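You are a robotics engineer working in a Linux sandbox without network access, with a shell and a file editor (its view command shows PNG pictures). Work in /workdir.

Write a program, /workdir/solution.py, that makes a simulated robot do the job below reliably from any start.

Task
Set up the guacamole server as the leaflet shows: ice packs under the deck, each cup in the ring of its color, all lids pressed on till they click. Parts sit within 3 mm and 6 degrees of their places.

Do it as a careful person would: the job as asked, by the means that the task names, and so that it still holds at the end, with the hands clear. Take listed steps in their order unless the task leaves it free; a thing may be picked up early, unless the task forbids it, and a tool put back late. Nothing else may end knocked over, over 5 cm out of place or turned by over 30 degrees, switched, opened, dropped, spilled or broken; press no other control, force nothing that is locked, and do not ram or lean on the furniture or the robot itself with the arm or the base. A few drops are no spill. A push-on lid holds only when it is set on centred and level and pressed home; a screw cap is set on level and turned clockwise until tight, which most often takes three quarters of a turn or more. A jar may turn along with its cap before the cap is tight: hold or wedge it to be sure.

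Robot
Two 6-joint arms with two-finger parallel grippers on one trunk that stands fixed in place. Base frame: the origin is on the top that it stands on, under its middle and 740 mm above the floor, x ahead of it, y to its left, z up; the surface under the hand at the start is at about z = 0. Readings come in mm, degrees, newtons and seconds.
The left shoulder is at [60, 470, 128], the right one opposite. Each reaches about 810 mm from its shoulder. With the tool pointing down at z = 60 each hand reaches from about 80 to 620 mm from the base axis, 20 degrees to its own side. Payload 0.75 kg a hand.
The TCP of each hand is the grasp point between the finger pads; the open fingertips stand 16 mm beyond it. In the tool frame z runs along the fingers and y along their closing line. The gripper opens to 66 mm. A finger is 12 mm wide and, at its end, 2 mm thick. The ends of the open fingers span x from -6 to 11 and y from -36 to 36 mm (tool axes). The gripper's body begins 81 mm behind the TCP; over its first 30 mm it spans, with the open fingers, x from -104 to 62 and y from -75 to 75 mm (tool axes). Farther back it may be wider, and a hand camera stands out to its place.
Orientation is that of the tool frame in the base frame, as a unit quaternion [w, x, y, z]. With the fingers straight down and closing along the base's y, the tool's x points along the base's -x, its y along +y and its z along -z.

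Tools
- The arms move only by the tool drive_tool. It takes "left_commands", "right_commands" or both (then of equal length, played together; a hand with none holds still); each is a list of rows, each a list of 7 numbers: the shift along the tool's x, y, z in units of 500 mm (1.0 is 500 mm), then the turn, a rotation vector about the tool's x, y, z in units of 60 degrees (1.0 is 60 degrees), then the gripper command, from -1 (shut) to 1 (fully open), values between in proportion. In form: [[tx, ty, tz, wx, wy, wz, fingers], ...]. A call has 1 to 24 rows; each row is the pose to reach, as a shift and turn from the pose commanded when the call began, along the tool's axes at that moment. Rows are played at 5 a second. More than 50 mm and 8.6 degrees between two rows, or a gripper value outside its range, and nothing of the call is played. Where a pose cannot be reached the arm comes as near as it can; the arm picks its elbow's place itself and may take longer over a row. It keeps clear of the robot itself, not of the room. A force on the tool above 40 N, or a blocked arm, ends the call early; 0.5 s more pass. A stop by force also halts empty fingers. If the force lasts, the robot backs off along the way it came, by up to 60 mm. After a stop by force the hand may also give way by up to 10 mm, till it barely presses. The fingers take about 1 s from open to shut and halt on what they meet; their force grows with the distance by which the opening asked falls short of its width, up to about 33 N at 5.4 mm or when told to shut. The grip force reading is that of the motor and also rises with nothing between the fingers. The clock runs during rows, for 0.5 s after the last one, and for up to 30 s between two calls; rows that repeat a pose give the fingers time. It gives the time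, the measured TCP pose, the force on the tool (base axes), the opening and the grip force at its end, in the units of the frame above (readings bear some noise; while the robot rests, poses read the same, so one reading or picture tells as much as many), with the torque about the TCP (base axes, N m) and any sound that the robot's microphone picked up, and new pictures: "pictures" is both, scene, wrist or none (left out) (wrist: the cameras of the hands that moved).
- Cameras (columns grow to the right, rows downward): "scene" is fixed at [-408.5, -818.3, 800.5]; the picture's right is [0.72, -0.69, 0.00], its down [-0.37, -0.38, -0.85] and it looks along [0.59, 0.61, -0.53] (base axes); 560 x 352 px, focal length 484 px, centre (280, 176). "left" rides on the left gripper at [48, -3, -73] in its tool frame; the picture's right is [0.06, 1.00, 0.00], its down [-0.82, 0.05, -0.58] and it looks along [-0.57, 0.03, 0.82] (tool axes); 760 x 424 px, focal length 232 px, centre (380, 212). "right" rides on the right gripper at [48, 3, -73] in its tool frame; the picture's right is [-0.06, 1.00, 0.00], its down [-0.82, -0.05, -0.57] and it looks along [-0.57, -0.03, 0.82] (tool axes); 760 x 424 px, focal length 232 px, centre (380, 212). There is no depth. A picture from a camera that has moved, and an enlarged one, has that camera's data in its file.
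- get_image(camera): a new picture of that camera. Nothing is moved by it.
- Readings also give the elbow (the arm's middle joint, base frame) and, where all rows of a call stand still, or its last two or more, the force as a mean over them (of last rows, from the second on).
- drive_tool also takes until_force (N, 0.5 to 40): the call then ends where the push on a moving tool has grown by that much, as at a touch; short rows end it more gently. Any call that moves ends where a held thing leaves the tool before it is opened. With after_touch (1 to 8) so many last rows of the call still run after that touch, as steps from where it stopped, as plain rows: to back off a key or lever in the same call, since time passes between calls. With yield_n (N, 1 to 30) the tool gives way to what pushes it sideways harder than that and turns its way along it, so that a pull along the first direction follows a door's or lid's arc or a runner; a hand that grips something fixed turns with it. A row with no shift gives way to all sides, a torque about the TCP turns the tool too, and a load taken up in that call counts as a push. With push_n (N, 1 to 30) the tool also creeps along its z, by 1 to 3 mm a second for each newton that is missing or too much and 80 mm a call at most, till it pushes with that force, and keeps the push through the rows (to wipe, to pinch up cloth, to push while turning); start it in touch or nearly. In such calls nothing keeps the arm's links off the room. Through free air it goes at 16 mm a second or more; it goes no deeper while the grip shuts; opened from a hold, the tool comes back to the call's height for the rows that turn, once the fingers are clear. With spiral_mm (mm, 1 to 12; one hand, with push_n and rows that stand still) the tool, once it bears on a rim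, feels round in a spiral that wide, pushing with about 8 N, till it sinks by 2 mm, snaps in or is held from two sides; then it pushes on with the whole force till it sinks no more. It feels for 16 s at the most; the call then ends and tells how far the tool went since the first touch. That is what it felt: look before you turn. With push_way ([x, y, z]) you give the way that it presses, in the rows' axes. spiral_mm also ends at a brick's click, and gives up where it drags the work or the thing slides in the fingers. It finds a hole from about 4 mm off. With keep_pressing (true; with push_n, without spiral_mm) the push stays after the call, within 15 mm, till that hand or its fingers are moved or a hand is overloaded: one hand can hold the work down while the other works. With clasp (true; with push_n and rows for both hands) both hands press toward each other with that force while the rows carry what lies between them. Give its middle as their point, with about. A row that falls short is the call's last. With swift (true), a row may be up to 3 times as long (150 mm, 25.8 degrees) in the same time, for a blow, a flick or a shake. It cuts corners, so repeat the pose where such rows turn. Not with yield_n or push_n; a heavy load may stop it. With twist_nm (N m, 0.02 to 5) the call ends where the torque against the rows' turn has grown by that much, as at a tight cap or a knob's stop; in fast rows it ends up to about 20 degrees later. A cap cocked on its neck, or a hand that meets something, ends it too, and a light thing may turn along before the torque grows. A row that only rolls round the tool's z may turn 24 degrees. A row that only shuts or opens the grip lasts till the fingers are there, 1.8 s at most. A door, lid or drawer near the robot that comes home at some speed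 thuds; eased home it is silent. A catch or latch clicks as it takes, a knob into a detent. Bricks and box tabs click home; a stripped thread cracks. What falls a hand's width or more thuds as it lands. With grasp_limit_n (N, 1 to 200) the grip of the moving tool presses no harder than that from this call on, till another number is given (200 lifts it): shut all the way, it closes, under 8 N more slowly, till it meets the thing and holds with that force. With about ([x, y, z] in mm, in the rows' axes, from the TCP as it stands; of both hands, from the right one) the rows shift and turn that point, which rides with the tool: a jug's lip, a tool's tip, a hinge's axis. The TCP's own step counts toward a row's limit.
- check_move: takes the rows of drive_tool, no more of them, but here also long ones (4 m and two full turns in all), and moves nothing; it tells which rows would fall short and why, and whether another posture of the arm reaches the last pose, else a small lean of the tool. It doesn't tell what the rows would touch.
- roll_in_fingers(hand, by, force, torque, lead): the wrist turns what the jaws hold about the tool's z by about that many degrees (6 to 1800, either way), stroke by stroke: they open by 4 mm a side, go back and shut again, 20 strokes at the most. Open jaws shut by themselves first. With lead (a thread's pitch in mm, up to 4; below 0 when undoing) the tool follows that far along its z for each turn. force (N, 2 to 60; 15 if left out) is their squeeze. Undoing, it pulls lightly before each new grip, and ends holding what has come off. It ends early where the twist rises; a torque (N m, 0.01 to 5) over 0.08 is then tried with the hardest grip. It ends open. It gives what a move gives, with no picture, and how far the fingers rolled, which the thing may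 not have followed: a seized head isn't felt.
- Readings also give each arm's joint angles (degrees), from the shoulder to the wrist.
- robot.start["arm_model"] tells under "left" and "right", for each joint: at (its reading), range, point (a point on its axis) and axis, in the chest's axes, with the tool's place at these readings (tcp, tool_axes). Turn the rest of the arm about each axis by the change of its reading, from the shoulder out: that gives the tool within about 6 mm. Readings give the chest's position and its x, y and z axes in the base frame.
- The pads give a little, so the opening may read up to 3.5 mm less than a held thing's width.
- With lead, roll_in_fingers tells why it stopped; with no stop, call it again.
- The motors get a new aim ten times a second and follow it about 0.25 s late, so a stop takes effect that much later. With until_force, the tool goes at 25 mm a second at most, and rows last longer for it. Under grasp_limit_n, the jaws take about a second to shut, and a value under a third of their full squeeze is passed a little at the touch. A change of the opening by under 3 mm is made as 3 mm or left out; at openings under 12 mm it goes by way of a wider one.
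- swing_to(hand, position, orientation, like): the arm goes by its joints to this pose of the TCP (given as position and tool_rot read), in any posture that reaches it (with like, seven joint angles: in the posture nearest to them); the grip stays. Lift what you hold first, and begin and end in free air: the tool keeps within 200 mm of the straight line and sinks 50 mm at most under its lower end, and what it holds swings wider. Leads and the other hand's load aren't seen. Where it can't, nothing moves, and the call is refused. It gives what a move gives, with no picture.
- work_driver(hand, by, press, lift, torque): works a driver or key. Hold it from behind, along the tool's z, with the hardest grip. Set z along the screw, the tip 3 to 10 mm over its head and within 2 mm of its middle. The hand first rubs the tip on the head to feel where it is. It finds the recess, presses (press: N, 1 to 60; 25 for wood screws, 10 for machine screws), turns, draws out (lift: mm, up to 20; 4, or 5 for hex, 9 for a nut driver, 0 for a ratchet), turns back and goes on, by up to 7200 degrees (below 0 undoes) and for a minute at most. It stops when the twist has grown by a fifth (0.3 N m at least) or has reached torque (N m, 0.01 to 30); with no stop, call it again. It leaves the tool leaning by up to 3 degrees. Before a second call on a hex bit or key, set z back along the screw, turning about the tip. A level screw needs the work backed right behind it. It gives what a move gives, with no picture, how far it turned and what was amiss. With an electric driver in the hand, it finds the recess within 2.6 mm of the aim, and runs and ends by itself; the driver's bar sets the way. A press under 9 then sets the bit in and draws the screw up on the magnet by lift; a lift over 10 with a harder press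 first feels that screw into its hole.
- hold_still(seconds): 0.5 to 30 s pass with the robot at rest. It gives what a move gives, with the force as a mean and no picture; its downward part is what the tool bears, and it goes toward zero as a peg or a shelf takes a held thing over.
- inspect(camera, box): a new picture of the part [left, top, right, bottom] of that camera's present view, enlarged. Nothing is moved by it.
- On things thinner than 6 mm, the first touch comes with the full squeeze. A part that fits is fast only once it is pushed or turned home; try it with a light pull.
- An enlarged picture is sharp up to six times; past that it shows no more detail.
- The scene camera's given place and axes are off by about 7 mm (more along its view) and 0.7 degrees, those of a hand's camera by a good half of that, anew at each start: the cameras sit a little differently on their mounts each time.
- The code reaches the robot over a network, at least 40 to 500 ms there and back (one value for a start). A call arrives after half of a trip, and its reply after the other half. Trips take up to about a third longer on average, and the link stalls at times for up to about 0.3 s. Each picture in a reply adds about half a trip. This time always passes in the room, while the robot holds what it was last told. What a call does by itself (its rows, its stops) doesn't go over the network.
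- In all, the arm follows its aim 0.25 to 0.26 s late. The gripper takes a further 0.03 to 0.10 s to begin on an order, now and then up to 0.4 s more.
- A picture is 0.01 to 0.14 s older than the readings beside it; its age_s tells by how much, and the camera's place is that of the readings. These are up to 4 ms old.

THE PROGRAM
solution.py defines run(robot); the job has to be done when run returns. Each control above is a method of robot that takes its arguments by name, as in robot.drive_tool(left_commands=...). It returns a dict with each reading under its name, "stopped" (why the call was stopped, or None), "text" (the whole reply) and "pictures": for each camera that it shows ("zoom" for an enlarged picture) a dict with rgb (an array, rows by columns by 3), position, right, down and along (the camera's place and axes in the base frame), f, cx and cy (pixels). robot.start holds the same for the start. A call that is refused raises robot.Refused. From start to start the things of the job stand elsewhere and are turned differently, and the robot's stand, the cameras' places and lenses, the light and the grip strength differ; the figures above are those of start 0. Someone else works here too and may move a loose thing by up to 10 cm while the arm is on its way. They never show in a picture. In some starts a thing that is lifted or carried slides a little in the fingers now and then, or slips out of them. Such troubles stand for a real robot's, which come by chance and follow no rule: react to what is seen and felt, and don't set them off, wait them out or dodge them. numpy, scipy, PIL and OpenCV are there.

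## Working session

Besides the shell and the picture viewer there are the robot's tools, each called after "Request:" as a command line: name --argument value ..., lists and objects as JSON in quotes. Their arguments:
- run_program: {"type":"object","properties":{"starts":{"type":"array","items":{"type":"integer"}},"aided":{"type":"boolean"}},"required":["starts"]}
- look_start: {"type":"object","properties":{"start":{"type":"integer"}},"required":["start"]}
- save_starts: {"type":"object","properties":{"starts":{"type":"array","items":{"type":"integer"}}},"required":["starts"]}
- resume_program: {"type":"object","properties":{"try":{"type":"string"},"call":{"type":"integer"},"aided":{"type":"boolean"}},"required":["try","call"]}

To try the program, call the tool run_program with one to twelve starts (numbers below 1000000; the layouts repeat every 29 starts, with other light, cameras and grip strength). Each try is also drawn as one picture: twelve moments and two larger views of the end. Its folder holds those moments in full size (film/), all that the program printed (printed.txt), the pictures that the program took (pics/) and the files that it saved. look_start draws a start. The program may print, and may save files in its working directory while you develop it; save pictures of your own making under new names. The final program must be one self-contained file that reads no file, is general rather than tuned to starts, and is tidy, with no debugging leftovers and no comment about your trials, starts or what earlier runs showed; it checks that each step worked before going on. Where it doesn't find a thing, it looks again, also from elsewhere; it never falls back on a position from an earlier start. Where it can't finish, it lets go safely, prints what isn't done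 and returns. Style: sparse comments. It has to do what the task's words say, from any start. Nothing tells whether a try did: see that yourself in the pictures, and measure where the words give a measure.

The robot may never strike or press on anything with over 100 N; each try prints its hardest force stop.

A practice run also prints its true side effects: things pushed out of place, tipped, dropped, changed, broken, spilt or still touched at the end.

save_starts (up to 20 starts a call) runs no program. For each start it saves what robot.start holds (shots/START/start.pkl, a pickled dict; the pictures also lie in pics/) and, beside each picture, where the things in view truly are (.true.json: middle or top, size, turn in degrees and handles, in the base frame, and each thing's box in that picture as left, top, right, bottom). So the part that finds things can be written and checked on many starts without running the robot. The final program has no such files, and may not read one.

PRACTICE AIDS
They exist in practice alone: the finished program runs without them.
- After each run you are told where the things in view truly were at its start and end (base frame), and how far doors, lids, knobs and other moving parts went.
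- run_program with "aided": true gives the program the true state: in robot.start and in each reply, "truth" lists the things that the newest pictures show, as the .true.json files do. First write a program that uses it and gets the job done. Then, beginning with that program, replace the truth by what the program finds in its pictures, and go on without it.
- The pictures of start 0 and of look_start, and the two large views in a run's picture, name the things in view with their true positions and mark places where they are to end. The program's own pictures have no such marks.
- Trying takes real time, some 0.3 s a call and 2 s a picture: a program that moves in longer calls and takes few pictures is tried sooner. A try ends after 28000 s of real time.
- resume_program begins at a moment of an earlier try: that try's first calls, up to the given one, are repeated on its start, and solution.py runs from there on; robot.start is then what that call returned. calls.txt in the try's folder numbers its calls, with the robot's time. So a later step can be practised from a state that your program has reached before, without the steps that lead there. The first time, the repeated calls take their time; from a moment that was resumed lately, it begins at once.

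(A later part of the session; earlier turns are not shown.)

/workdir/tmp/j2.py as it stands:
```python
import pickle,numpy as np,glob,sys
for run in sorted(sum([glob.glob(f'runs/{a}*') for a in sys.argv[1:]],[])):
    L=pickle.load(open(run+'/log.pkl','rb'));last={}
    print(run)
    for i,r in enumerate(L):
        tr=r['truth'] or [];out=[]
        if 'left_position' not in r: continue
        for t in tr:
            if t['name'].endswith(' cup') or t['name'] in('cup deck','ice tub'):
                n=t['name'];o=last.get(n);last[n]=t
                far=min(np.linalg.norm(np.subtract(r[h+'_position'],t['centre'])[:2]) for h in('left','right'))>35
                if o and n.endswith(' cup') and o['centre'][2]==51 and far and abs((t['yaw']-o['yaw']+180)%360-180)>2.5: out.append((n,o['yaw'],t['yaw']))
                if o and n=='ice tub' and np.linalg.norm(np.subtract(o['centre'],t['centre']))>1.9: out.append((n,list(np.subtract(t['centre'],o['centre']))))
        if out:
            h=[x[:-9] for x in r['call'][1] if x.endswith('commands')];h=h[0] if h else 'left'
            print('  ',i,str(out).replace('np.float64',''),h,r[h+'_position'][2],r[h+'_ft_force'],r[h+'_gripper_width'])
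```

Request:
run_program --starts '[35,36,14,16,19,20]' --aided true

```text
start 35: the program ran to its end; ended at 855 s after 413 calls; force stops 0; side effects: none; picture: runs/029_start35/film.png
truly, at the start (base frame, mm): ice tub middle [307.0, -20.0, 25.0], turned -90.0 degrees; ice pack middle [511.0, 305.0, 10.0], turned -62.0 degrees; ice pack middle [443.0, 139.0, 10.0], turned 2.0 degrees; cup deck middle [168.0, 268.0, 18.0], turned -127.0 degrees; green cup middle [149.0, 56.0, 23.0], turned 17.0 degrees; red cup middle [342.0, -391.0, 23.0], turned -175.0 degrees; purple cup middle [154.0, -252.0, 23.0], turned -69.0 degrees; yellow cup middle [51.0, -182.0, 23.0], turned 145.0 degrees; white cup middle [300.0, -280.0, 23.0], turned -150.0 degrees; cup lid middle [467.0, -105.0, 11.0], turned -111.0 degrees; cup lid middle [136.0, -57.0, 11.0], turned 96.0 degrees; cup lid middle [175.0, -366.0, 11.0], turned -118.0 degrees; cup lid middle [430.0, -411.0, 11.0], turned -170.0 degrees; cup lid middle [450.0, -272.0, 11.0], turned -53.0 degrees; tall glass middle [427.0, -498.0, 45.0], turned -90.0 degrees; guacamole server leaflet middle [633.0, -20.0, 133.0], turned -90.0 degrees
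truly, at the end (base frame, mm): ice tub middle [307.0, -20.0, 25.0], turned -90.0 degrees; cup deck middle [308.0, -19.0, 61.0], turned -90.0 degrees; green cup middle [354.0, -20.0, 51.0], turned 3.0 degrees; red cup middle [354.0, 53.0, 51.0], turned -10.0 degrees; purple cup middle [355.0, -91.0, 51.0], turned -83.0 degrees; yellow cup middle [275.0, 53.0, 51.0], turned 115.0 degrees; white cup middle [274.0, -92.0, 51.0], turned -153.0 degrees; cup lid middle [354.0, 53.0, 78.0], turned -82.0 degrees; cup lid middle [275.0, 53.0, 78.0], turned 96.0 degrees; cup lid middle [355.0, -91.0, 78.0], turned -103.0 degrees; cup lid middle [274.0, -92.0, 78.0], turned -170.0 degrees; cup lid middle [354.0, -20.0, 78.0], turned -22.0 degrees; pit collar middle [254.0, -493.0, 12.0], turned -90.0 degrees; tall glass middle [342.0, -580.0, 45.0], turned -90.0 degrees; pit collar middle [342.0, -493.0, 12.0], turned -90.0 degrees; tall glass middle [427.0, -498.0, 45.0], turned -90.0 degrees
The server is set up.

start 36: the program ran to its end; ended at 972 s after 461 calls; force stops 1, the hardest at 122 N; side effects: none; picture: runs/029_start36/film.png
truly, at the start (base frame, mm): ice tub middle [301.0, -16.0, 25.0], turned -90.0 degrees; ice pack middle [407.0, 262.0, 10.0], turned -72.0 degrees; ice pack middle [469.0, 38.0, 10.0], turned 4.0 degrees; cup deck middle [198.0, 269.0, 18.0], turned 74.0 degrees; green cup middle [302.0, -183.0, 23.0], turned -6.0 degrees; red cup middle [332.0, -412.0, 23.0], turned 69.0 degrees; purple cup middle [559.0, -287.0, 23.0], turned -15.0 degrees; yellow cup middle [424.0, -193.0, 23.0], turned -25.0 degrees; white cup middle [291.0, -302.0, 23.0], turned -86.0 degrees; cup lid middle [68.0, -147.0, 11.0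], turned 81.0 degrees; cup lid middle [132.0, 49.0, 11.0], turned 57.0 degrees; cup lid middle [198.0, -364.0, 11.0], turned 26.0 degrees; cup lid middle [542.0, -393.0, 11.0], turned -29.0 degrees; cup lid middle [444.0, -83.0, 11.0], turned -90.0 degrees; tall glass middle [427.0, -498.0, 45.0], turned -90.0 degrees; pit collar middle [342.0, -493.0, 12.0], turned -90.0 degrees
truly, at the end (base frame, mm): ice tub middle [305.0, -10.0, 25.0], turned -91.0 degrees; cup deck middle [306.0, -9.0, 61.0], turned -91.0 degrees; green cup middle [352.0, -10.0, 51.0], turned -27.0 degrees; red cup middle [354.0, 61.0, 51.0], turned -125.0 degrees; purple cup middle [350.0, -82.0, 51.0], turned 20.0 degrees; yellow cup middle [275.0, 63.0, 51.0], turned -14.0 degrees; white cup middle [270.0, -80.0, 51.0], turned -104.0 degrees; cup lid middle [352.0, -10.0, 78.0], turned 27.0 degrees; cup lid middle [275.0, 63.0, 78.0], turned -11.0 degrees; cup lid middle [350.0, -82.0, 78.0], turned 33.0 degrees; cup lid middle [270.0, -80.0, 78.0], turned -16.0 degrees; cup lid middle [354.0, 61.0, 78.0], turned -60.0 degrees; pit collar middle [254.0, -493.0, 12.0], turned -90.0 degrees; pit collar middle [342.0, -493.0, 12.0], turned -90.0 degrees; tall glass middle [342.0, -580.0, 45.0], turned -90.0 degrees; tall glass middle [427.0, -498.0, 45.0], turned -90.0 degrees
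Trying again: the right hand was stopped: stopped in row 1 (right hand): the force on the tool passed its limit at 122 N (the readings are from after the stop); the commanded pose is now the measured one
The server is set up.

start 14: the program ran to its end; ended at 769 s after 444 calls; force stops 0; side effects: none; picture: runs/029_start14/film.png
truly, at the start (base frame, mm): ice tub middle [320.0, -28.0, 25.0], turned -93.0 degrees; ice pack middle [500.0, 305.0, 10.0], turned 10.0 degrees; ice pack middle [465.0, 126.0, 10.0], turned -5.0 degrees; cup deck middle [224.0, 274.0, 18.0], turned 115.0 degrees; green cup middle [134.0, -29.0, 23.0], turned 112.0 degrees; red cup middle [368.0, -254.0, 23.0], turned 150.0 degrees; purple cup middle [391.0, -357.0, 23.0], turned -30.0 degrees; yellow cup middle [466.0, -185.0, 23.0], turned 80.0 degrees; white cup middle [38.0, -267.0, 23.0], turned 18.0 degrees; cup lid middle [540.0, -281.0, 11.0], turned 2.0 degrees; cup lid middle [489.0, -420.0, 11.0], turned 156.0 degrees; cup lid middle [82.0, -158.0, 11.0], turned 133.0 degrees; cup lid middle [191.0, -208.0, 11.0], turned 169.0 degrees; cup lid middle [474.0, -68.0, 11.0], turned -125.0 degrees; guacamole server leaflet middle [633.0, -20.0, 133.0], turned -90.0 degrees; pit collar middle [254.0, -493.0, 12.0], turned -90.0 degrees
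truly, at the end (base frame, mm): ice tub middle [320.0, -28.0, 25.0], turned -93.0 degrees; ice pack middle [322.0, 27.0, 16.0], turned 87.0 degrees; ice pack middle [317.0, -82.0, 16.0], turned -93.0 degrees; cup deck middle [320.0, -29.0, 61.0], turned -93.0 degrees; green cup middle [365.0, -31.0, 51.0], turned 65.0 degrees; red cup middle [369.0, 41.0, 51.0], turned 161.0 degrees; purple cup middle [363.0, -103.0, 51.0], turned -4.0 degrees; yellow cup middle [290.0, 44.0, 51.0], turned 98.0 degrees; white cup middle [283.0, -100.0, 51.0], turned 75.0 degrees; cup lid middle [365.0, -31.0, 78.0], turned -31.0 degrees; cup lid middle [363.0, -103.0, 78.0], turned -177.0 degrees; cup lid middle [283.0, -100.0, 78.0], turned 25.0 degrees; cup lid middle [369.0, 41.0, 78.0], turned 165.0 degrees; cup lid middle [290.0, 44.0, 78.0], turned -99.0 degrees; tall glass middle [342.0, -580.0, 45.0], turned -90.0 degrees; pit collar middle [254.0, -493.0, 12.0], turned -90.0 degrees
The server is set up.

start 16: the program ran to its end; ended at 688 s after 397 calls; force stops 0; side effects: none; picture: runs/029_start16/film.png
truly, at the start (base frame, mm): ice tub middle [257.0, -31.0, 25.0], turned -164.0 degrees; ice pack middle [412.0, 244.0, 10.0], turned 25.0 degrees; ice pack middle [451.0, 85.0, 10.0], turned 168.0 degrees; cup deck middle [210.0, 273.0, 18.0], turned -76.0 degrees; green cup middle [353.0, -198.0, 23.0], turned -72.0 degrees; red cup middle [133.0, -207.0, 23.0], turned 131.0 degrees; purple cup middle [493.0, -228.0, 23.0], turned -88.0 degrees; yellow cup middle [396.0, -395.0, 23.0], turned 75.0 degrees; white cup middle [352.0, -289.0, 23.0], turned 74.0 degrees; cup lid middle [230.0, -198.0, 11.0], turned -100.0 degrees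; cup lid middle [265.0, -406.0, 11.0], turned -3.0 degrees; cup lid middle [600.0, -332.0, 11.0], turned -28.0 degrees; cup lid middle [460.0, -82.0, 11.0], turned -51.0 degrees; tall glass middle [427.0, -498.0, 45.0], turned -90.0 degrees; pit collar middle [342.0, -493.0, 12.0], turned -90.0 degrees; tall glass middle [427.0, -580.0, 45.0], turned -90.0 degrees
truly, at the end (base frame, mm): ice tub middle [257.0, -31.0, 25.0], turned -164.0 degrees; ice pack middle [309.0, -16.0, 16.0], turned 17.0 degrees; ice pack middle [204.0, -45.0, 16.0], turned -164.0 degrees; cup deck middle [257.0, -30.0, 61.0], turned -164.0 degrees; green cup middle [270.0, -75.0, 51.0], turned -70.0 degrees; red cup middle [339.0, -54.0, 51.0], turned 117.0 degrees; purple cup middle [202.0, -95.0, 51.0], turned -57.0 degrees; yellow cup middle [317.0, 22.0, 51.0], turned 106.0 degrees; white cup middle [179.0, -19.0, 51.0], turned 105.0 degrees; cup lid middle [179.0, -19.0, 78.0], turned -84.0 degrees; cup lid middle [339.0, -54.0, 78.0], turned -73.0 degrees; cup lid middle [270.0, -75.0, 78.0], turned -33.0 degrees; cup lid middle [202.0, -95.0, 78.0], turned 138.0 degrees; cup lid middle [317.0, 22.0, 78.0], turned -35.0 degrees; tall glass middle [342.0, -580.0, 45.0], turned -90.0 degrees; pit collar middle [342.0, -493.0, 12.0], turned -90.0 degrees
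The server is set up.

start 19: the program ran to its end; ended at 903 s after 449 calls; force stops 0; side effects: none; picture: runs/029_start19/film.png
truly, at the start (base frame, mm): ice tub middle [319.0, 97.0, 25.0], turned -87.0 degrees; ice pack middle [465.0, 492.0, 10.0], turned 22.0 degrees; ice pack middle [479.0, 92.0, 10.0], turned 5.0 degrees; cup deck middle [281.0, 384.0, 18.0], turned 77.0 degrees; green cup middle [375.0, -203.0, 23.0], turned 57.0 degrees; red cup middle [554.0, -192.0, 23.0], turned -3.0 degrees; purple cup middle [136.0, -188.0, 23.0], turned -111.0 degrees; yellow cup middle [165.0, 14.0, 23.0], turned -76.0 degrees; white cup middle [133.0, 99.0, 23.0], turned 104.0 degrees; cup lid middle [237.0, -95.0, 11.0], turned -117.0 degrees; cup lid middle [248.0, -197.0, 11.0], turned -90.0 degrees; cup lid middle [219.0, -291.0, 11.0], turned -125.0 degrees; cup lid middle [564.0, -306.0, 11.0], turned -44.0 degrees; cup lid middle [479.0, -86.0, 11.0], turned -160.0 degrees; pit collar middle [342.0, -393.0, 12.0], turned -90.0 degrees; tall glass middle [427.0, -398.0, 45.0], turned -90.0 degrees
truly, at the end (base frame, mm): ice tub middle [319.0, 97.0, 25.0], turned -87.0 degrees; cup deck middle [319.0, 97.0, 61.0], turned -87.0 degrees; green cup middle [365.0, 98.0, 51.0], turned -88.0 degrees; red cup middle [361.0, 171.0, 51.0], turned 77.0 degrees; purple cup middle [368.0, 27.0, 51.0], turned -139.0 degrees; yellow cup middle [284.0, 168.0, 51.0], turned -60.0 degrees; white cup middle [289.0, 23.0, 51.0], turned 91.0 degrees; cup lid middle [284.0, 168.0, 78.0], turned -84.0 degrees; cup lid middle [365.0, 98.0, 78.0], turned 108.0 degrees; cup lid middle [368.0, 27.0, 78.0], turned -124.0 degrees; cup lid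 middle [289.0, 23.0, 78.0], turned 2.0 degrees; cup lid middle [361.0, 171.0, 78.0], turned -99.0 degrees; tall glass middle [342.0, -480.0, 45.0], turned -90.0 degrees; pit collar middle [254.0, -480.0, 12.0], turned -90.0 degrees; tall glass middle [427.0, -480.0, 45.0], turned -90.0 degrees; pit collar middle [254.0, -393.0, 12.0], turned -90.0 degrees
The server is set up.

start 20: the program ran to its end; ended at 913 s after 439 calls; force stops 0; side effects: none; picture: runs/029_start20/film.png
truly, at the start (base frame, mm): ice tub middle [237.0, 63.0, 25.0], turned -179.0 degrees; ice pack middle [462.0, 269.0, 10.0], turned -172.0 degrees; ice pack middle [433.0, 55.0, 10.0], turned -29.0 degrees; cup deck middle [239.0, 285.0, 18.0], turned 15.0 degrees; green cup middle [342.0, -135.0, 23.0], turned -76.0 degrees; red cup middle [305.0, -395.0, 23.0], turned -66.0 degrees; purple cup middle [447.0, -219.0, 23.0], turned -122.0 degrees; yellow cup middle [323.0, -302.0, 23.0], turned 89.0 degrees; white cup middle [647.0, -258.0, 23.0], turned 79.0 degrees; cup lid middle [143.0, -184.0, 11.0], turned -130.0 degrees; cup lid middle [146.0, -321.0, 11.0], turned 107.0 degrees; cup lid middle [242.0, -182.0, 11.0], turned -74.0 degrees; cup lid middle [435.0, -331.0, 11.0], turned 20.0 degrees; cup lid middle [492.0, -130.0, 11.0], turned -90.0 degrees; guacamole server leaflet middle [638.0, 25.0, 133.0], turned -90.0 degrees; tall glass middle [427.0, -498.0, 45.0], turned -90.0 degrees
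truly, at the end (base frame, mm): ice tub middle [237.0, 63.0, 25.0], turned -179.0 degrees; cup deck middle [236.0, 63.0, 61.0], turned 1.0 degrees; green cup middle [234.0, 109.0, 51.0], turned -75.0 degrees; red cup middle [163.0, 106.0, 51.0], turned 55.0 degrees; purple cup middle [307.0, 111.0, 51.0], turned -91.0 degrees; yellow cup middle [165.0, 29.0, 51.0], turned 105.0 degrees; white cup middle [309.0, 30.0, 51.0], turned 50.0 degrees; cup lid middle [234.0, 109.0, 78.0], turned -116.0 degrees; cup lid middle [165.0, 29.0, 78.0], turned 138.0 degrees; cup lid middle [307.0, 111.0, 78.0], turned -58.0 degrees; cup lid middle [309.0, 30.0, 78.0], turned 68.0 degrees; cup lid middle [163.0, 106.0, 78.0], turned -56.0 degrees; pit collar middle [342.0, -493.0, 12.0], turned -90.0 degrees; tall glass middle [342.0, -580.0, 45.0], turned -90.0 degrees; pit collar middle [254.0, -493.0, 12.0], turned -90.0 degrees; tall glass middle [427.0, -498.0, 45.0], turned -90.0 degrees
Trying again: the left hand was stopped: stopped in row 13 (left hand): the held thing left the tool; the commanded pose is now the measured one
The server is set up.
```

```bash
cd /workdir; ls; python dev/sum.py 029 q; python tmp/j2.py 029; wc -l dev/p*.py
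```

```text
build.sh
dev
pics
runs
shots
solution.py
start0
tmp
== 029_start14 The server is set up. | packs [(-1, 0, 0, 0), (0, -1, 0, 0)] snaps 5 downs [2, 1, 5, 5] relays 0 maxF 30 [444 769s] cpu 65.68
== 029_start16 The server is set up. | packs [(0, -1, 0, 0), (-1, 0, 0, 0)] snaps 5 downs [2, 1, 5, 5] relays 0 maxF 26 [397 688s] cpu 56.43
== 029_start19 The server is set up. | packs [(-1, 0, 0, 0), (0, 1, 0, 0)] snaps 5 downs [2, 1, 5, 5] relays 2 maxF 25 [449 903s] cpu 69.18
  MOVED 381 783 cup lid 380 [219.0, -291.0, 11.0] -> [227.0, -271.0, 11.0] 0
  MOVED 382 784 cup lid 381 [227.0, -271.0, 11.0] -> [250.0, -210.0, 11.0] 0
== 029_start20 Trying again: the left hand was stopped: stopped in row 13 (left hand): the held thing left the tool; the commanded pose is now the measured one
The s | packs [(-1, -1, 0, 0), (0, 0, 0, 0)] snaps 5 downs [2, 1, 5, 5] relays 0 maxF 29 [439 913s] cpu 59.75
  MOVED 63 170 ice pack 62 [431.0, 59.0, 35.0] -> [244.0, 59.0, 20.0] 7
== 029_start35 The server is set up. | packs [(1, 0, 0, 0), (-1, 1, 0, 0)] snaps 5 downs [2, 1, 5, 5] relays 0 maxF 25 [413 855s] cpu 57.76
  MOVED 151 357 white cup 150 [300.0, -280.0, 23.0] -> [321.0, -196.0, 23.0] 0
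== 029_start36 Trying again: the right hand was stopped: stopped in row 1 (right hand): the force on the tool passed its limit at 122 N (the readings are from after  | packs [(-2, 0, 0, 0), (1, 1, 0, 0)] snaps 5 downs [2, 1, 5, 5] relays 0 maxF 27 [460 972s] cpu 69.47
  MOVED 444 944 ice pack 443 [301.0, 40.0, 16.0] -> [307.0, 46.0, 16.0] 0
  MOVED 444 944 cup deck 443 [300.0, -15.0, 61.0] -> [306.0, -9.0, 61.0] 0
  MOVED 444 944 green cup 443 [346.0, -16.0, 51.0] -> [352.0, -10.0, 51.0] 0
  MOVED 444 944 red cup 443 [345.0, 57.0, 51.0] -> [354.0, 61.0, 51.0] 0
  MOVED 444 944 yellow cup 443 [267.0, 57.0, 51.0] -> [275.0, 63.0, 51.0] 0
  MOVED 444 944 cup lid 443 [346.0, -16.0, 78.0] -> [352.0, -10.0, 78.0] 0
  MOVED 444 944 cup lid 443 [267.0, 57.0, 78.0] -> [275.0, 63.0, 78.0] 0
  MOVED 444 944 cup lid 443 [345.0, 57.0, 78.0] -> [354.0, 61.0, 78.0] 0
runs/029_start14
runs/029_start16
runs/029_start19
runs/029_start20
runs/029_start35
runs/029_start36
   444 [('ice tub', [(4.0), (6.0), (0.0)]), ('green cup', -5.0, -27.0), ('purple cup', 29.0, 20.0), ('yellow cup', 7.0, -14.0)] right 98.7 [-1.2, -2.0, 0.4] 24.4
   89 dev/p1_base.py
  359 dev/p2_vision.py
  180 dev/p2b_spot.py
  244 dev/p3_arm.py
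  528 dev/p4_task.py
 1400 total
```

```bash
cd /workdir; cat dev/p4_task.py
```

```text
# ---------------------------------------------------------------- the job

# x, y, z, heading and lean of the hand
SURVEY = {'left': [(440, 170, 200, 0, 0), (400, 200, 220, -110, -15), (280, 100, 200, -70, -15),
                   (200, 180, 220, -10, -25), (230, 300, 170, -120, -25), (310, 420, 240, 10, -25),
                   (400, 380, 230, 50, -20), (530, 450, 200, -10, 0)],
          'right': [(460, -130, 200, 0, 0), (420, -150, 220, 110, -10), (280, -50, 200, 70, -5),
                    (130, -200, 220, 10, -20), (220, -200, 170, 120, -25), (310, -250, 240, -10, -25),
                    (420, -290, 230, 60, -20), (520, -300, 200, 0, 5)]}
MIDDLE = np.array([320., 0., 200.])

# where along the part and how high the fingertips hold it, its top, the fingers' opening before and
# on it, how far it sinks into its seat, and how freely it may shift and turn in the fingers
Grip = collections.namedtuple('Grip', 'y tips top opening width sink play')
GRIPS = {'pack': Grip(0, 8, 20, 66, 51.3, 5, (3, .7, 3, 1, 5, 1)),
         'deck': Grip(-19, 15, 35, 40, 11.6, 8, (3, .7, 3, 1, 5, 1)),
         'cup': Grip(0, 31, 46, 66, 55.6, 26, (3, .7, 2, 1, 3, 1)),
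         'lid': Grip(0, 12, 21, 40, 14.3, 7, (3, .7, 1, .3, .3, .3)),
         'closed cup': Grip(0, 51, 60, 40, 14.3, 26, (3, .7, 2, 1, 4, 1))}
TIP_CLEARANCE = 3  # over the foot of a knob or handle
BODY = np.array([(x, side * y, z) for side in (-1, 1) for x, y, z in [
    (-104, 26, -92), (-113, 26, -113), (-70, 26, -105), (-40, 26, -83), (28, 75, -72), (-28, 75, -72), (28, 40, -72),
    (-28, 40, -72), (52, 10, -70), (62, 10, -80), (-35, 25, -160), (0, 30, -200)]])
FINGER = np.vstack([np.linspace((8, 2.5, 16), (23, 29, -48), 9), np.linspace((-4, 2.5, 16), (-25, 24, -48), 9)])
STANDING = (10, 10, .4, .2, .2, 5)
IN_RING = (1.5, 1.5, 1, .3, .3, .3)
ANYHOW = (5, 5, 5, 5, 5, 5)


def grasp_on(kind, heading, lean):
    """The tool's pose in the part's own axes."""
    R, grip = pointing(heading, lean), GRIPS[kind]
    pad, lowest = R @ [1.5, 0, 10], min((R @ [x, 0, 16])[2] for x in (-5, 8))
    return frame((-pad[0], grip.y - pad[1], grip.tips - lowest), R)


def turns_of(kind):
    return [flat(0, 0, 0, yaw) for yaw in range(0, 360, SYMMETRY.get(kind, 15))]


def hand_points(opening):
    finger = FINGER + [0, opening / 2, 0]
    return np.vstack([BODY, finger, finger * [1, -1, 1]])


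class Job:
    def __init__(self, robot):
        self.robot = robot
        self.arms = [Arm(robot, hand) for hand in SHOULDERS]
        self.things, self.clutter = [], None

    @property
    def clicks(self):
        return sum(arm.clicks for arm in self.arms)

    def parts(self, kind, colour=None):
        return [thing for thing in self.things if (thing.kind, thing.colour) == (kind, colour)]

    def load_of(self, arm):
        return next((thing for thing in self.things if thing.base is arm), None)

    def free_arm(self, place):
        return min((arm for arm in self.arms if not self.load_of(arm)),
                   key=lambda arm: abs(norm(arm.shoulder[:2] - place) - 350) + 120 * arm.parked)

    # ---- moving about

    def crowding(self, points, without=None, room=14):
        """A cost that grows as the points come closer to anything than room."""
        gaps = [thing.gap(points).min() for thing in self.things if thing is not without
                and norm(points[:, :2] - thing.place, axis=1).min() < thing.radius + room]
        if self.clutter:
            gaps += [self.clutter.gap(points).min() - 6, points[:, 2].min() * 2]
        return sum(max(room - gap, 0) ** 2 for gap in gaps) / 16

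    def go(self, arm, T):
        """Takes the clearest way to T, with the other arm out of the way."""
        for other in self.arms:
            if other is not arm:
                self.park(other)
        self.cross(arm, T)

    def cross(self, arm, T):
        arm.sync()
        load, points = self.load_of(arm), hand_points(max(arm.width, arm.opening))
        if load:
            points = np.vstack([points, apply(inv(arm.pose), load.hull())])
        near = norm(offset(T, arm.goal)[[0, 1, 5]]) < 25
        routes = []
        for height, bulge in itertools.product(range(0 if near else 105, 231, 25), (0, 35, -35, 70, -70)):
            poses = arm.route(T, height, bulge)
            swept = np.vstack([apply(P, points) for P in poses])
            strain = max(0, -min(arm.leeway(P) for P in poses[::2]))
            cost = self.crowding(swept, load, 8 if near else 24) + 10 * strain + height / 40 + abs(bulge) / 40
            routes.append((cost, poses))
        cost, poses = min(routes, key=lambda route: route[0])
        log('  route', arm.hand, cost, T[:3, 3], poses[7][:3, 3], 'ODD' * int(cost > 25))  #D
        arm.parked = False
        arm.travel(poses + [T], 30 if load else 40)

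    def park(self, arm):
        if not arm.parked:
            R = turn(z=-arm.q[0]) @ arm.goal[:3, :3] if self.load_of(arm) else pointing(0)
            self.cross(arm, frame(arm.shoulder + [240, 0, 130], R))
            arm.parked = True

    def view(self, arm, point, height, twist=0, back=0):
        """A picture from above the point, or from that far before it."""
        arm.opening = FULL_OPENING
        R = pointing(bearing(point - arm.shoulder) + twist)
        best = point + height * UP + back * R[:, 0]
        poses = [arm.within_reach(frame(best + share * (MIDDLE - best), R)) for share in (0, 0.1, 0.2, 0.35, 0.5, 0.7)]
        self.go(arm, min(poses, key=lambda T: self.crowding(apply(T, BODY), room=30) + max(3 - arm.leeway(T), 0)))
        return arm.look()

    def views_round(self, place):
        arm = self.free_arm(place)
        return [self.view(arm, np.append(place, 0), 150, twist, 50) for twist in (-100, 0, 100)]

    # ---- finding the parts

    def sweep(self, twist=0):
        shots = []
        for arm in self.arms:
            if not self.load_of(arm):
                arm.opening = FULL_OPENING
                for *point, heading, lean in SURVEY[arm.hand]:
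                    self.go(arm, frame(point, pointing(heading + twist, lean)))
                    shots.append(arm.look())
        return shots

    def collect(self, shots, least):
        """Adds the parts that are still missing."""
        for kind, colour, count in PARTS:
            for _, thing in spot(kind, colour, shots, least=least) if len(self.parts(kind, colour)) < count else []:
                if len(self.parts(kind, colour)) < count and all(norm(t.place - thing.place) > 45 for t in self.things):
                    self.things.append(thing)

    def survey(self):
        """Finds the parts and, from their pictures, the errors of the arms' readings."""
        shots = [Shot(arm, self.robot.start['pictures'][arm.hand]) for arm in self.arms]
        for shot in shots:
            fit_mount(shot)
        for twist, least in ((0, 0.57), (25, 0.5), (-25, 0.4)):
            fresh = self.sweep(twist)
            shots += fresh
            if not self.things:
                rough_calibration(self.arms, shots)
            self.collect(fresh if twist else shots, least)
            fine_calibration(self.arms, shots, self.things)
            self.things = [thing for thing in self.things if support(thing, fresh, self.things) > 0.4]
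            missing = [f'{colour or "a"} {kind}' for kind, colour, count in PARTS if len(self.parts(kind, colour)) < count]
            if not missing:
                break
            log('ODD missing', missing)  #D
        else:
            raise Trouble('not found: ' + ', '.join(missing))
        for tub, arm in itertools.product(self.parts('tub'), self.arms[::-1]):
            shots += [self.view(arm, tub.pose[:3, 3], height, twist) for height, twist in ((130, -25), (170, 25))]
        fine_calibration(self.arms, shots, self.things)
        self.clutter = Clutter(shots, self.things)
        note('survey', job=self, shots=shots)  #D

    def guesses(self, thing, shots):
        """Poses to try for a part: where it was, round about, and with several views also on top of others or fallen."""
        before, region = thing.pose, thing.place + [[-170], [170]]
        yield before
        twins = [other for other in self.parts(thing.kind, thing.colour) if other is not thing]
        twins += [other for other in self.things if (thing.kind, other.kind) == ('lid', 'closed cup')]
        for floor in (0, 25, 55, 75) if len(shots) > 1 else (0,):
            for _, found in spot(thing.kind, thing.colour, shots, region, floor)[:5]:
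                if all(norm(twin.place - found.place) > 25 for twin in twins):
                    yield min((found.pose @ Z for Z in turns_of(thing.kind)), key=lambda T: norm(offset(T, before)))
        if len(shots) > 2 and thing.colour:
            thing.pose = before
            yield from fallen_poses(thing, shots, self.things)

    def locate(self, thing, shots):
        """Fits a part to the pictures; tells whether it is found."""
        before = thing.pose
        for guess in self.guesses(thing, shots):
            for spread in (STANDING, ANYHOW)[:len(shots)]:
                thing.pose = guess
                share = fit(thing, shots, spread, self.things, frame(guess[:3, 3]))
                note('locate' if guess is before or norm(offset(guess, before)) < 1e-6 else 'locate2', thing=thing, share=share, before=before, job=self)  #D
                if share > (0.45 if thing.tipped else 0.6):
                    return True
        thing.pose = before
        return False

    def follow_up(self, thing, shots):
        """Takes a closer look wherever the pictures show something like the part; tells whether it is found."""
        kind = 'blob' if thing.colour else thing.kind
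        sightings = [seen for floor in (0, 45) for seen in spot(kind, thing.colour, shots, floor=floor, least=0.42)]
        known = [self.clutter] + [other for other in self.things if thing not in (other, other.base)]
        tried = []
        for _, found in sorted(sightings, key=lambda seen: -seen[0]):
            middle = apply(found.pose, [26 * UP])
            if len(tried) < 4 and all(other.gap(middle)[0] > 14 for other in known + tried):
                tried.append(found)
                thing.pose = found.pose
                if self.locate(thing, self.views_round(found.place)):
                    return True
        return False

    def search(self, thing):
        """Looks for a part from several sides where it was, then near by, then all over the table."""
        shots = self.views_round(thing.place)
        if not (self.locate(thing, shots) or self.follow_up(thing, shots) or self.follow_up(thing, self.sweep())):
            raise Trouble(f'the {thing.name} is not to be seen')

    def see_in_hand(self, arm, thing, shot):
        """Finds how the part lies in the fingers."""
        grip, before = GRIPS[thing.kind], thing.pose
        if not self.holds_on(arm):
            raise Trouble(f'the {thing.name} slipped out')
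        share = fit(thing, [shot], grip.play, pivot=arm.pose @ frame(PADS), reaches=(18, 13, 9, 6, 4, 3, 2, 2))
        note('in hand', thing=thing, share=share, before=before, job=self)  #D
        if share < 0.35:
            thing.pose = before
        arm.tip = thing.on_base[:3, 3]

    def holds_on(self, arm):
        load = self.load_of(arm)
        return load and arm.width > GRIPS[load.kind].width - 5

    # ---- planning

    def effort(self, arm, thing, T):
        """How awkward it is to hold the part with the tool at T; infinite when out of reach."""
        leeway = arm.leeway(T)
        if leeway < 3:
            return np.inf
        q = arm.joints_for(T)
        return (self.crowding(apply(T, hand_points(GRIPS[thing.kind].opening)), thing) + max(14 - leeway, 0) / 2
                + max(56 - q[2], 0) / 6 + abs(q[5]) / 60 + abs(q[3]) / 15
                + ((180 - tilt_of(T)) / 18) ** 2 + (20 * T[2, 1]) ** 2)

    def holds(self, thing, poses):
        """For each arm and way to hold the part in one of the poses: the least effort and the grasp."""
        best, most = {}, 60 if thing.tipped else 30
        for pose, arm, lean in itertools.product(poses, self.arms, range(-most, most + 1, 10)):
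            if norm(pose[:2, 3] - arm.shoulder[:2]) < 620 + 3.5 * (abs(lean) + tilt_of(pose)):
                for heading in (90, -90) if thing.kind in SYMMETRY else bearing(pose[2]) + np.arange(0, 360, 15):
                    grasp = grasp_on(thing.kind, heading, lean)
                    cost = self.effort(arm, thing, pose @ grasp)
                    key = arm, lean, heading if thing.kind == 'deck' else 0
                    if cost < best.get(key, [np.inf])[0]:
                        best[key] = cost, grasp
        return best

    def free_spots(self, thing, region):
        ghost, spots = Thing(thing.kind, frame()), []
        yaws = range(0, SYMMETRY.get(thing.kind, 1), 30)
        for point, yaw in itertools.product(ground(region, 30).reshape(-1, 3), yaws):
            ghost.pose = flat(*point, yaw)
            points = np.vstack([ghost.hull(), ghost.hull(-20)]) * [1, 1, 0] + 9 * UP
            inside = any(abs(apply(inv(t.pose), point)[:2] / [115, 83]).max() < 1 for t in self.things
                         if t.kind in ('tub', 'deck') and t is not thing)
            if not inside and self.crowding(points, thing, 16) == 0:
                spots.append(ghost.pose)
        return spots

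    def plan(self, thing, targets):
        """The arm, the grasp, and a spot on the table if the part has to be taken anew from there."""
        def link(picks, puts):
            return min([(picks[key][0] + puts[key][0], key[0], picks[key][1]) for key in picks if key in puts],
                       key=lambda way: way[0], default=(np.inf, None, None))

        picks, puts = self.holds(thing, [thing.pose]), self.holds(thing, targets)
        ways = [(*link(picks, puts), None)]
        if ways[0][0] > 14 + sum(min([cost for cost, _ in end.values()], default=0) for end in (picks, puts)):
            spots = self.free_spots(thing, [[90, -210], [520, 211]])
            for pose in sorted(spots, key=lambda T: max(norm(T[:3, 3] - arm.shoulder) for arm in self.arms))[:40]:
                middle = self.holds(thing, [pose])
                cost, arm, grasp = link(picks, middle)
                ways.append((cost + link(middle, puts)[0] + 12, arm, grasp, pose))
        cost, *way = min(ways, key=lambda way: way[0])
        log('plan', thing.name, thing.place, 'direct', ways[0][0], 'best', cost, 'ODD' * int(cost > 30), way[0] and way[0].hand, way[0] and 180 - tilt_of(way[1]), way[2] is not None and way[2][:2, 3])  #D
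        if cost == np.inf:
            raise Trouble(f'the {thing.name} or its place is out of reach')
        return way

    # ---- handling

    def pick(self, thing, targets):
        """Picks the part up; returns the arm and the spot for a handover, if any."""
        grip = GRIPS[thing.kind]
        clear = grip.top - grip.tips + 20 * thing.tipped
        whole_in_view = frame((20 * (thing.kind == 'pack'), 0, 0))
        for _ in range(5):
            arm, grasp, handover = self.plan(thing, targets)
            before, arm.opening = thing.pose, grip.opening
            self.go(arm, arm.within_reach(arm.above(before @ grasp, clear + 42) @ whole_in_view))
            if not self.locate(thing, [arm.look()]):
                self.search(thing)
            if norm(offset(thing.pose, before)) < 10:
                break
        else:
            raise Trouble(f'the {thing.name} does not stay put')
        T = thing.pose @ grasp
        self.go(arm, arm.above(T, clear + 34))
        if not arm.lower(T, (clear + 18, clear + 6, 5)):
            raise Trouble(f'the fingers met something above the {thing.name}')
        if arm.touches(T, (2.5, 0)) and grip.opening < FULL_OPENING:
            log('touch', arm.way_to(T)[2])  #D
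            thing.pose = raised(thing.pose, TIP_CLEARANCE - arm.way_to(T)[2])
            arm.relax()
        arm.grip(0, 6)
        log('gripped', thing.name, arm.width, offset(arm.pose, thing.pose @ grasp))  #D
        if abs(arm.width - grip.width) > 3.5:
            raise Trouble(f'the fingers missed the {thing.name}')
        thing.ride_on(arm)
        thing.on_base = frame((thing.on_base @ grasp)[:3, 3] * [1, 0, 1]) @ inv(grasp)
        arm.tip = thing.on_base[:3, 3]
        arm.lift(grip.sink + 30)
        self.see_in_hand(arm, thing, arm.look())
        return arm, handover

    def best_pose(self, arm, thing, poses):
        """The pose, of these and their like, that the held part is easiest brought to."""
        cost, pose = min(((self.effort(arm, thing, T @ Z @ inv(thing.on_base)), T @ Z) for T in poses
                          for Z in turns_of(thing.kind)), key=lambda way: way[0], default=(np.inf, None))
        if cost == np.inf:
            raise Trouble(f'the {thing.name} cannot be brought there as it is held')
        return pose

    def release(self, arm, thing, pose):
        arm.relax()
        thing.ride_on(None)
        thing.pose, arm.tip = pose, PADS
        arm.grip(min(FULL_OPENING, arm.width + 10), 4)
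        arm.lift(26)

    def set_down(self, arm, thing, spots):
        pose = self.best_pose(arm, thing, spots)
        T = pose @ inv(thing.on_base)
        self.go(arm, arm.above(T, 35))
        arm.lower(T, (20, 8, 0))
        arm.press([3, 3])
        self.release(arm, thing, pose)

    def seat(self, arm, thing, base, seats):
        """Lowers the held part into its seat on the base, again and again until it goes all the way."""
        grip, clicks = GRIPS[thing.kind], arm.clicks
        for k in range(5):
            before = base.pose
            seat = inv(before) @ self.best_pose(arm, thing, [before @ S for S in seats])
            self.go(arm, arm.above(before @ seat @ inv(thing.on_base), grip.sink + 32))
            shot = arm.look()
            self.see_in_hand(arm, thing, shot)
            if not self.locate(base, [shot]):
                self.search(base)
                self.go(arm, arm.above(before @ seat @ inv(thing.on_base), grip.sink + 32))
            if norm(offset(base.pose, before)) > 8:
                continue
            T = frame(turn(z=137 * k) @ [1.3 * (k > 1), 0, 0]) @ base.pose @ seat @ inv(thing.on_base)
            if arm.lower(T, [h for h in grip.sink + np.array([19, 11, 5, -8]) if h > 0]):
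                arm.move(T, 4)
                arm.press([3, 5, 5])
                note('down', thing=thing, arm=arm, T=T)  #D
                if thing.kind == 'lid':
                    home = arm.rub_in(T, 4 + k) and self.click_on(arm, clicks) or arm.clicks > clicks
                else:
                    home = arm.rub_in(T, 2.2 + 0.8 * k)
                if home:
                    return self.release(arm, thing, base.pose @ seat)
            arm.move(arm.above(T, grip.sink + 16), 10)
        raise Trouble(f'the {thing.name} does not go into its place')

    def click_on(self, arm, clicks):
        """Presses a lid harder and harder; tells whether it clicked."""
        for force in range(10, 34, 3):
            if arm.clicks == clicks and norm(arm.force) < 34:
                arm.press([force - 1.5, force, force])
                log('  press', force, arm.way_to(arm.goal), arm.force)  #D
        arm.press([8, 3])
        return arm.clicks > clicks

    def sits(self, thing, base, seat):
        """Checks by sight that the part is in its seat; in doubt it looks from other sides too."""
        arm, shots, on_base = self.free_arm(thing.place), [], inv(base.pose) @ thing.pose
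        for twist in (0, 50, -50):
            shots.append(self.view(arm, apply(base.pose @ seat, GRIPS[thing.kind].top * UP), 110, twist))
            if thing.kind != 'deck':
                self.locate(base, shots)
            before = base.pose @ on_base  #D
            thing.pose = base.pose @ on_base
            if thing.colour:
                share = fit(thing, shots, IN_RING, self.things, reaches=(4, 3, 2, 2))
            else:
                share = fit(thing, shots, ANYHOW, self.things)
            note('sits', thing=thing, share=share, before=before, job=self)  #D
            wanted = (base.pose @ seat)[:3, 3]
            aside, rise = norm(thing.place - wanted[:2]), thing.hull()[:32, 2].max() - wanted[2]
            log('SITS', thing.name, share, aside, rise, 'ODD' * (len(shots) > 1))  #D
            if share > 0.5 and aside < 2.7 and rise < 2.4:
                if thing.kind != 'deck':
                    thing.pose = base.pose @ on_base
                return True
        return False

    def back_off(self, arm):
        """Lifts the hand and empties it: what it still holds is set on a free spot."""
        thing = self.load_of(arm)
        if self.holds_on(arm):
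            arm.lift(20)
            spots = self.free_spots(thing, np.clip(thing.place + [[-400], [400]], [90, -400], [480, 520]))
            spots.sort(key=lambda T: norm(T[:2, 3] - thing.place) / 2 + abs(norm(T[:3, 3] - arm.shoulder) - 400))
            self.set_down(arm, thing, spots[:30])
        elif not arm.parked:
            if thing:
                thing.ride_on(None)
                thing.pose, arm.tip = flat(*thing.place, 0, bearing(thing.pose[:3, 0])), PADS
            arm.grip(min(arm.width + 20, FULL_OPENING))
            arm.lift(40)

    def recover(self):
        for arm in self.arms:
            for _ in range(3):
                try:
                    self.back_off(arm)
                    break
                except Trouble as trouble:
                    print('While backing off:', trouble)

    def bring(self, thing, base, seats):
        """One try to bring the part into one of the seats on the base; after a mishap the part is found anew."""
        clicks = self.clicks
        try:
            for _ in range(3):
                arm, handover = self.pick(thing, [base.pose @ seat for seat in seats])
                if handover is None:
                    self.seat(arm, thing, base, seats)
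                    if thing.kind == 'lid' or self.sits(thing, base, seats[0]):
                        return True
                    raise Trouble(f'the {thing.name} does not sit right')
                self.set_down(arm, thing, [handover])
        except Trouble as trouble:
            print('Trying again:', trouble)
            log('TROUBLE', trouble)  #D
            clicked = thing.kind == 'lid' and self.clicks > clicks
            if clicked:
                thing.ride_on(None)
            self.recover()
            if clicked:
                return True
            self.search(thing)
        return False

    # ---- the steps of the leaflet

    def install(self, thing, base, seats):
        thing.ride_on(None)
        if not any(self.bring(thing, base, seats) for _ in range(6)):
            raise Trouble(f'the {thing.name} could not be put in its place')

    def nearest_loose(self, kind, place):
        return min((part for part in self.parts(kind) if not part.base), key=lambda part: norm(part.place - place))

    def put_packs(self):
        tub = self.parts('tub')[0]
        for bay in sorted((flat(x, 0, 6) for x in (-55, 55)), key=lambda S: (tub.pose @ S)[1, 3]):
            pack = self.nearest_loose('pack', (tub.pose @ bay)[:2, 3])
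            self.install(pack, tub, [bay])
            pack.ride_on(tub)

    def put_deck(self):
        tub, deck = self.parts('tub')[0], self.parts('deck')[0]
        self.install(deck, tub, [S for S in (flat(0, 0, 43, yaw) for yaw in (0, 180)) if (tub.pose @ S)[0, 1] > -0.4])
        tub.ride_on(deck)

    def cups(self):
        return [thing for colour in RINGS for thing in self.things if thing.colour == colour]

    def secure(self, cup):
        """Puts the cup in its ring unless it is seen to be there; tells whether it was."""
        deck, ring = self.parts('deck')[0], flat(*RINGS[cup.colour], -15)
        if cup.base is deck:
            if self.sits(cup, deck, ring):
                return True
            print(f'The {cup.name} has left its ring.')
            self.search(cup)
        self.install(cup, deck, [ring])
        cup.ride_on(deck)
        return False

    def put_cups(self):
        for cup in self.cups():
            self.secure(cup)

    def put_lids(self):
        deck = self.parts('deck')[0]
        for cup in sorted(self.cups(), key=lambda cup: -cup.place[1]):
            for _ in range(6):
                self.secure(cup)
                lid = self.nearest_loose('lid', cup.place)
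                if self.bring(lid, deck, [flat(*RINGS[cup.colour], LID_ON_CUP - 15)]):
                    break
            else:
                raise Trouble(f'the {cup.name} could not be closed')
            self.things.remove(lid)
            cup.kind = 'closed cup'
            self.secure(cup)

    def review(self):
        if not any(all(self.secure(cup) for cup in self.cups()) for _ in range(4)):
            raise Trouble('the cups do not stay in their rings')


def run(robot):
    job = Job(robot)
    steps = [('finding the parts', job.survey), ('ice packs', job.put_packs), ('deck', job.put_deck),
             ('cups', job.put_cups), ('lids', job.put_lids), ('last check', job.review)]
    try:
        while steps:
            steps[0][1]()
            del steps[0]
        print('The server is set up.')
    except Exception as error:
        log(traceback.format_exc())  #D
        print(f'Not done: {", ".join(name for name, _ in steps)} ({error}).')
        job.recover()
    for arm in job.arms:
        try:
            job.park(arm)
        except Trouble as trouble:
            print('While parking:', trouble)
```

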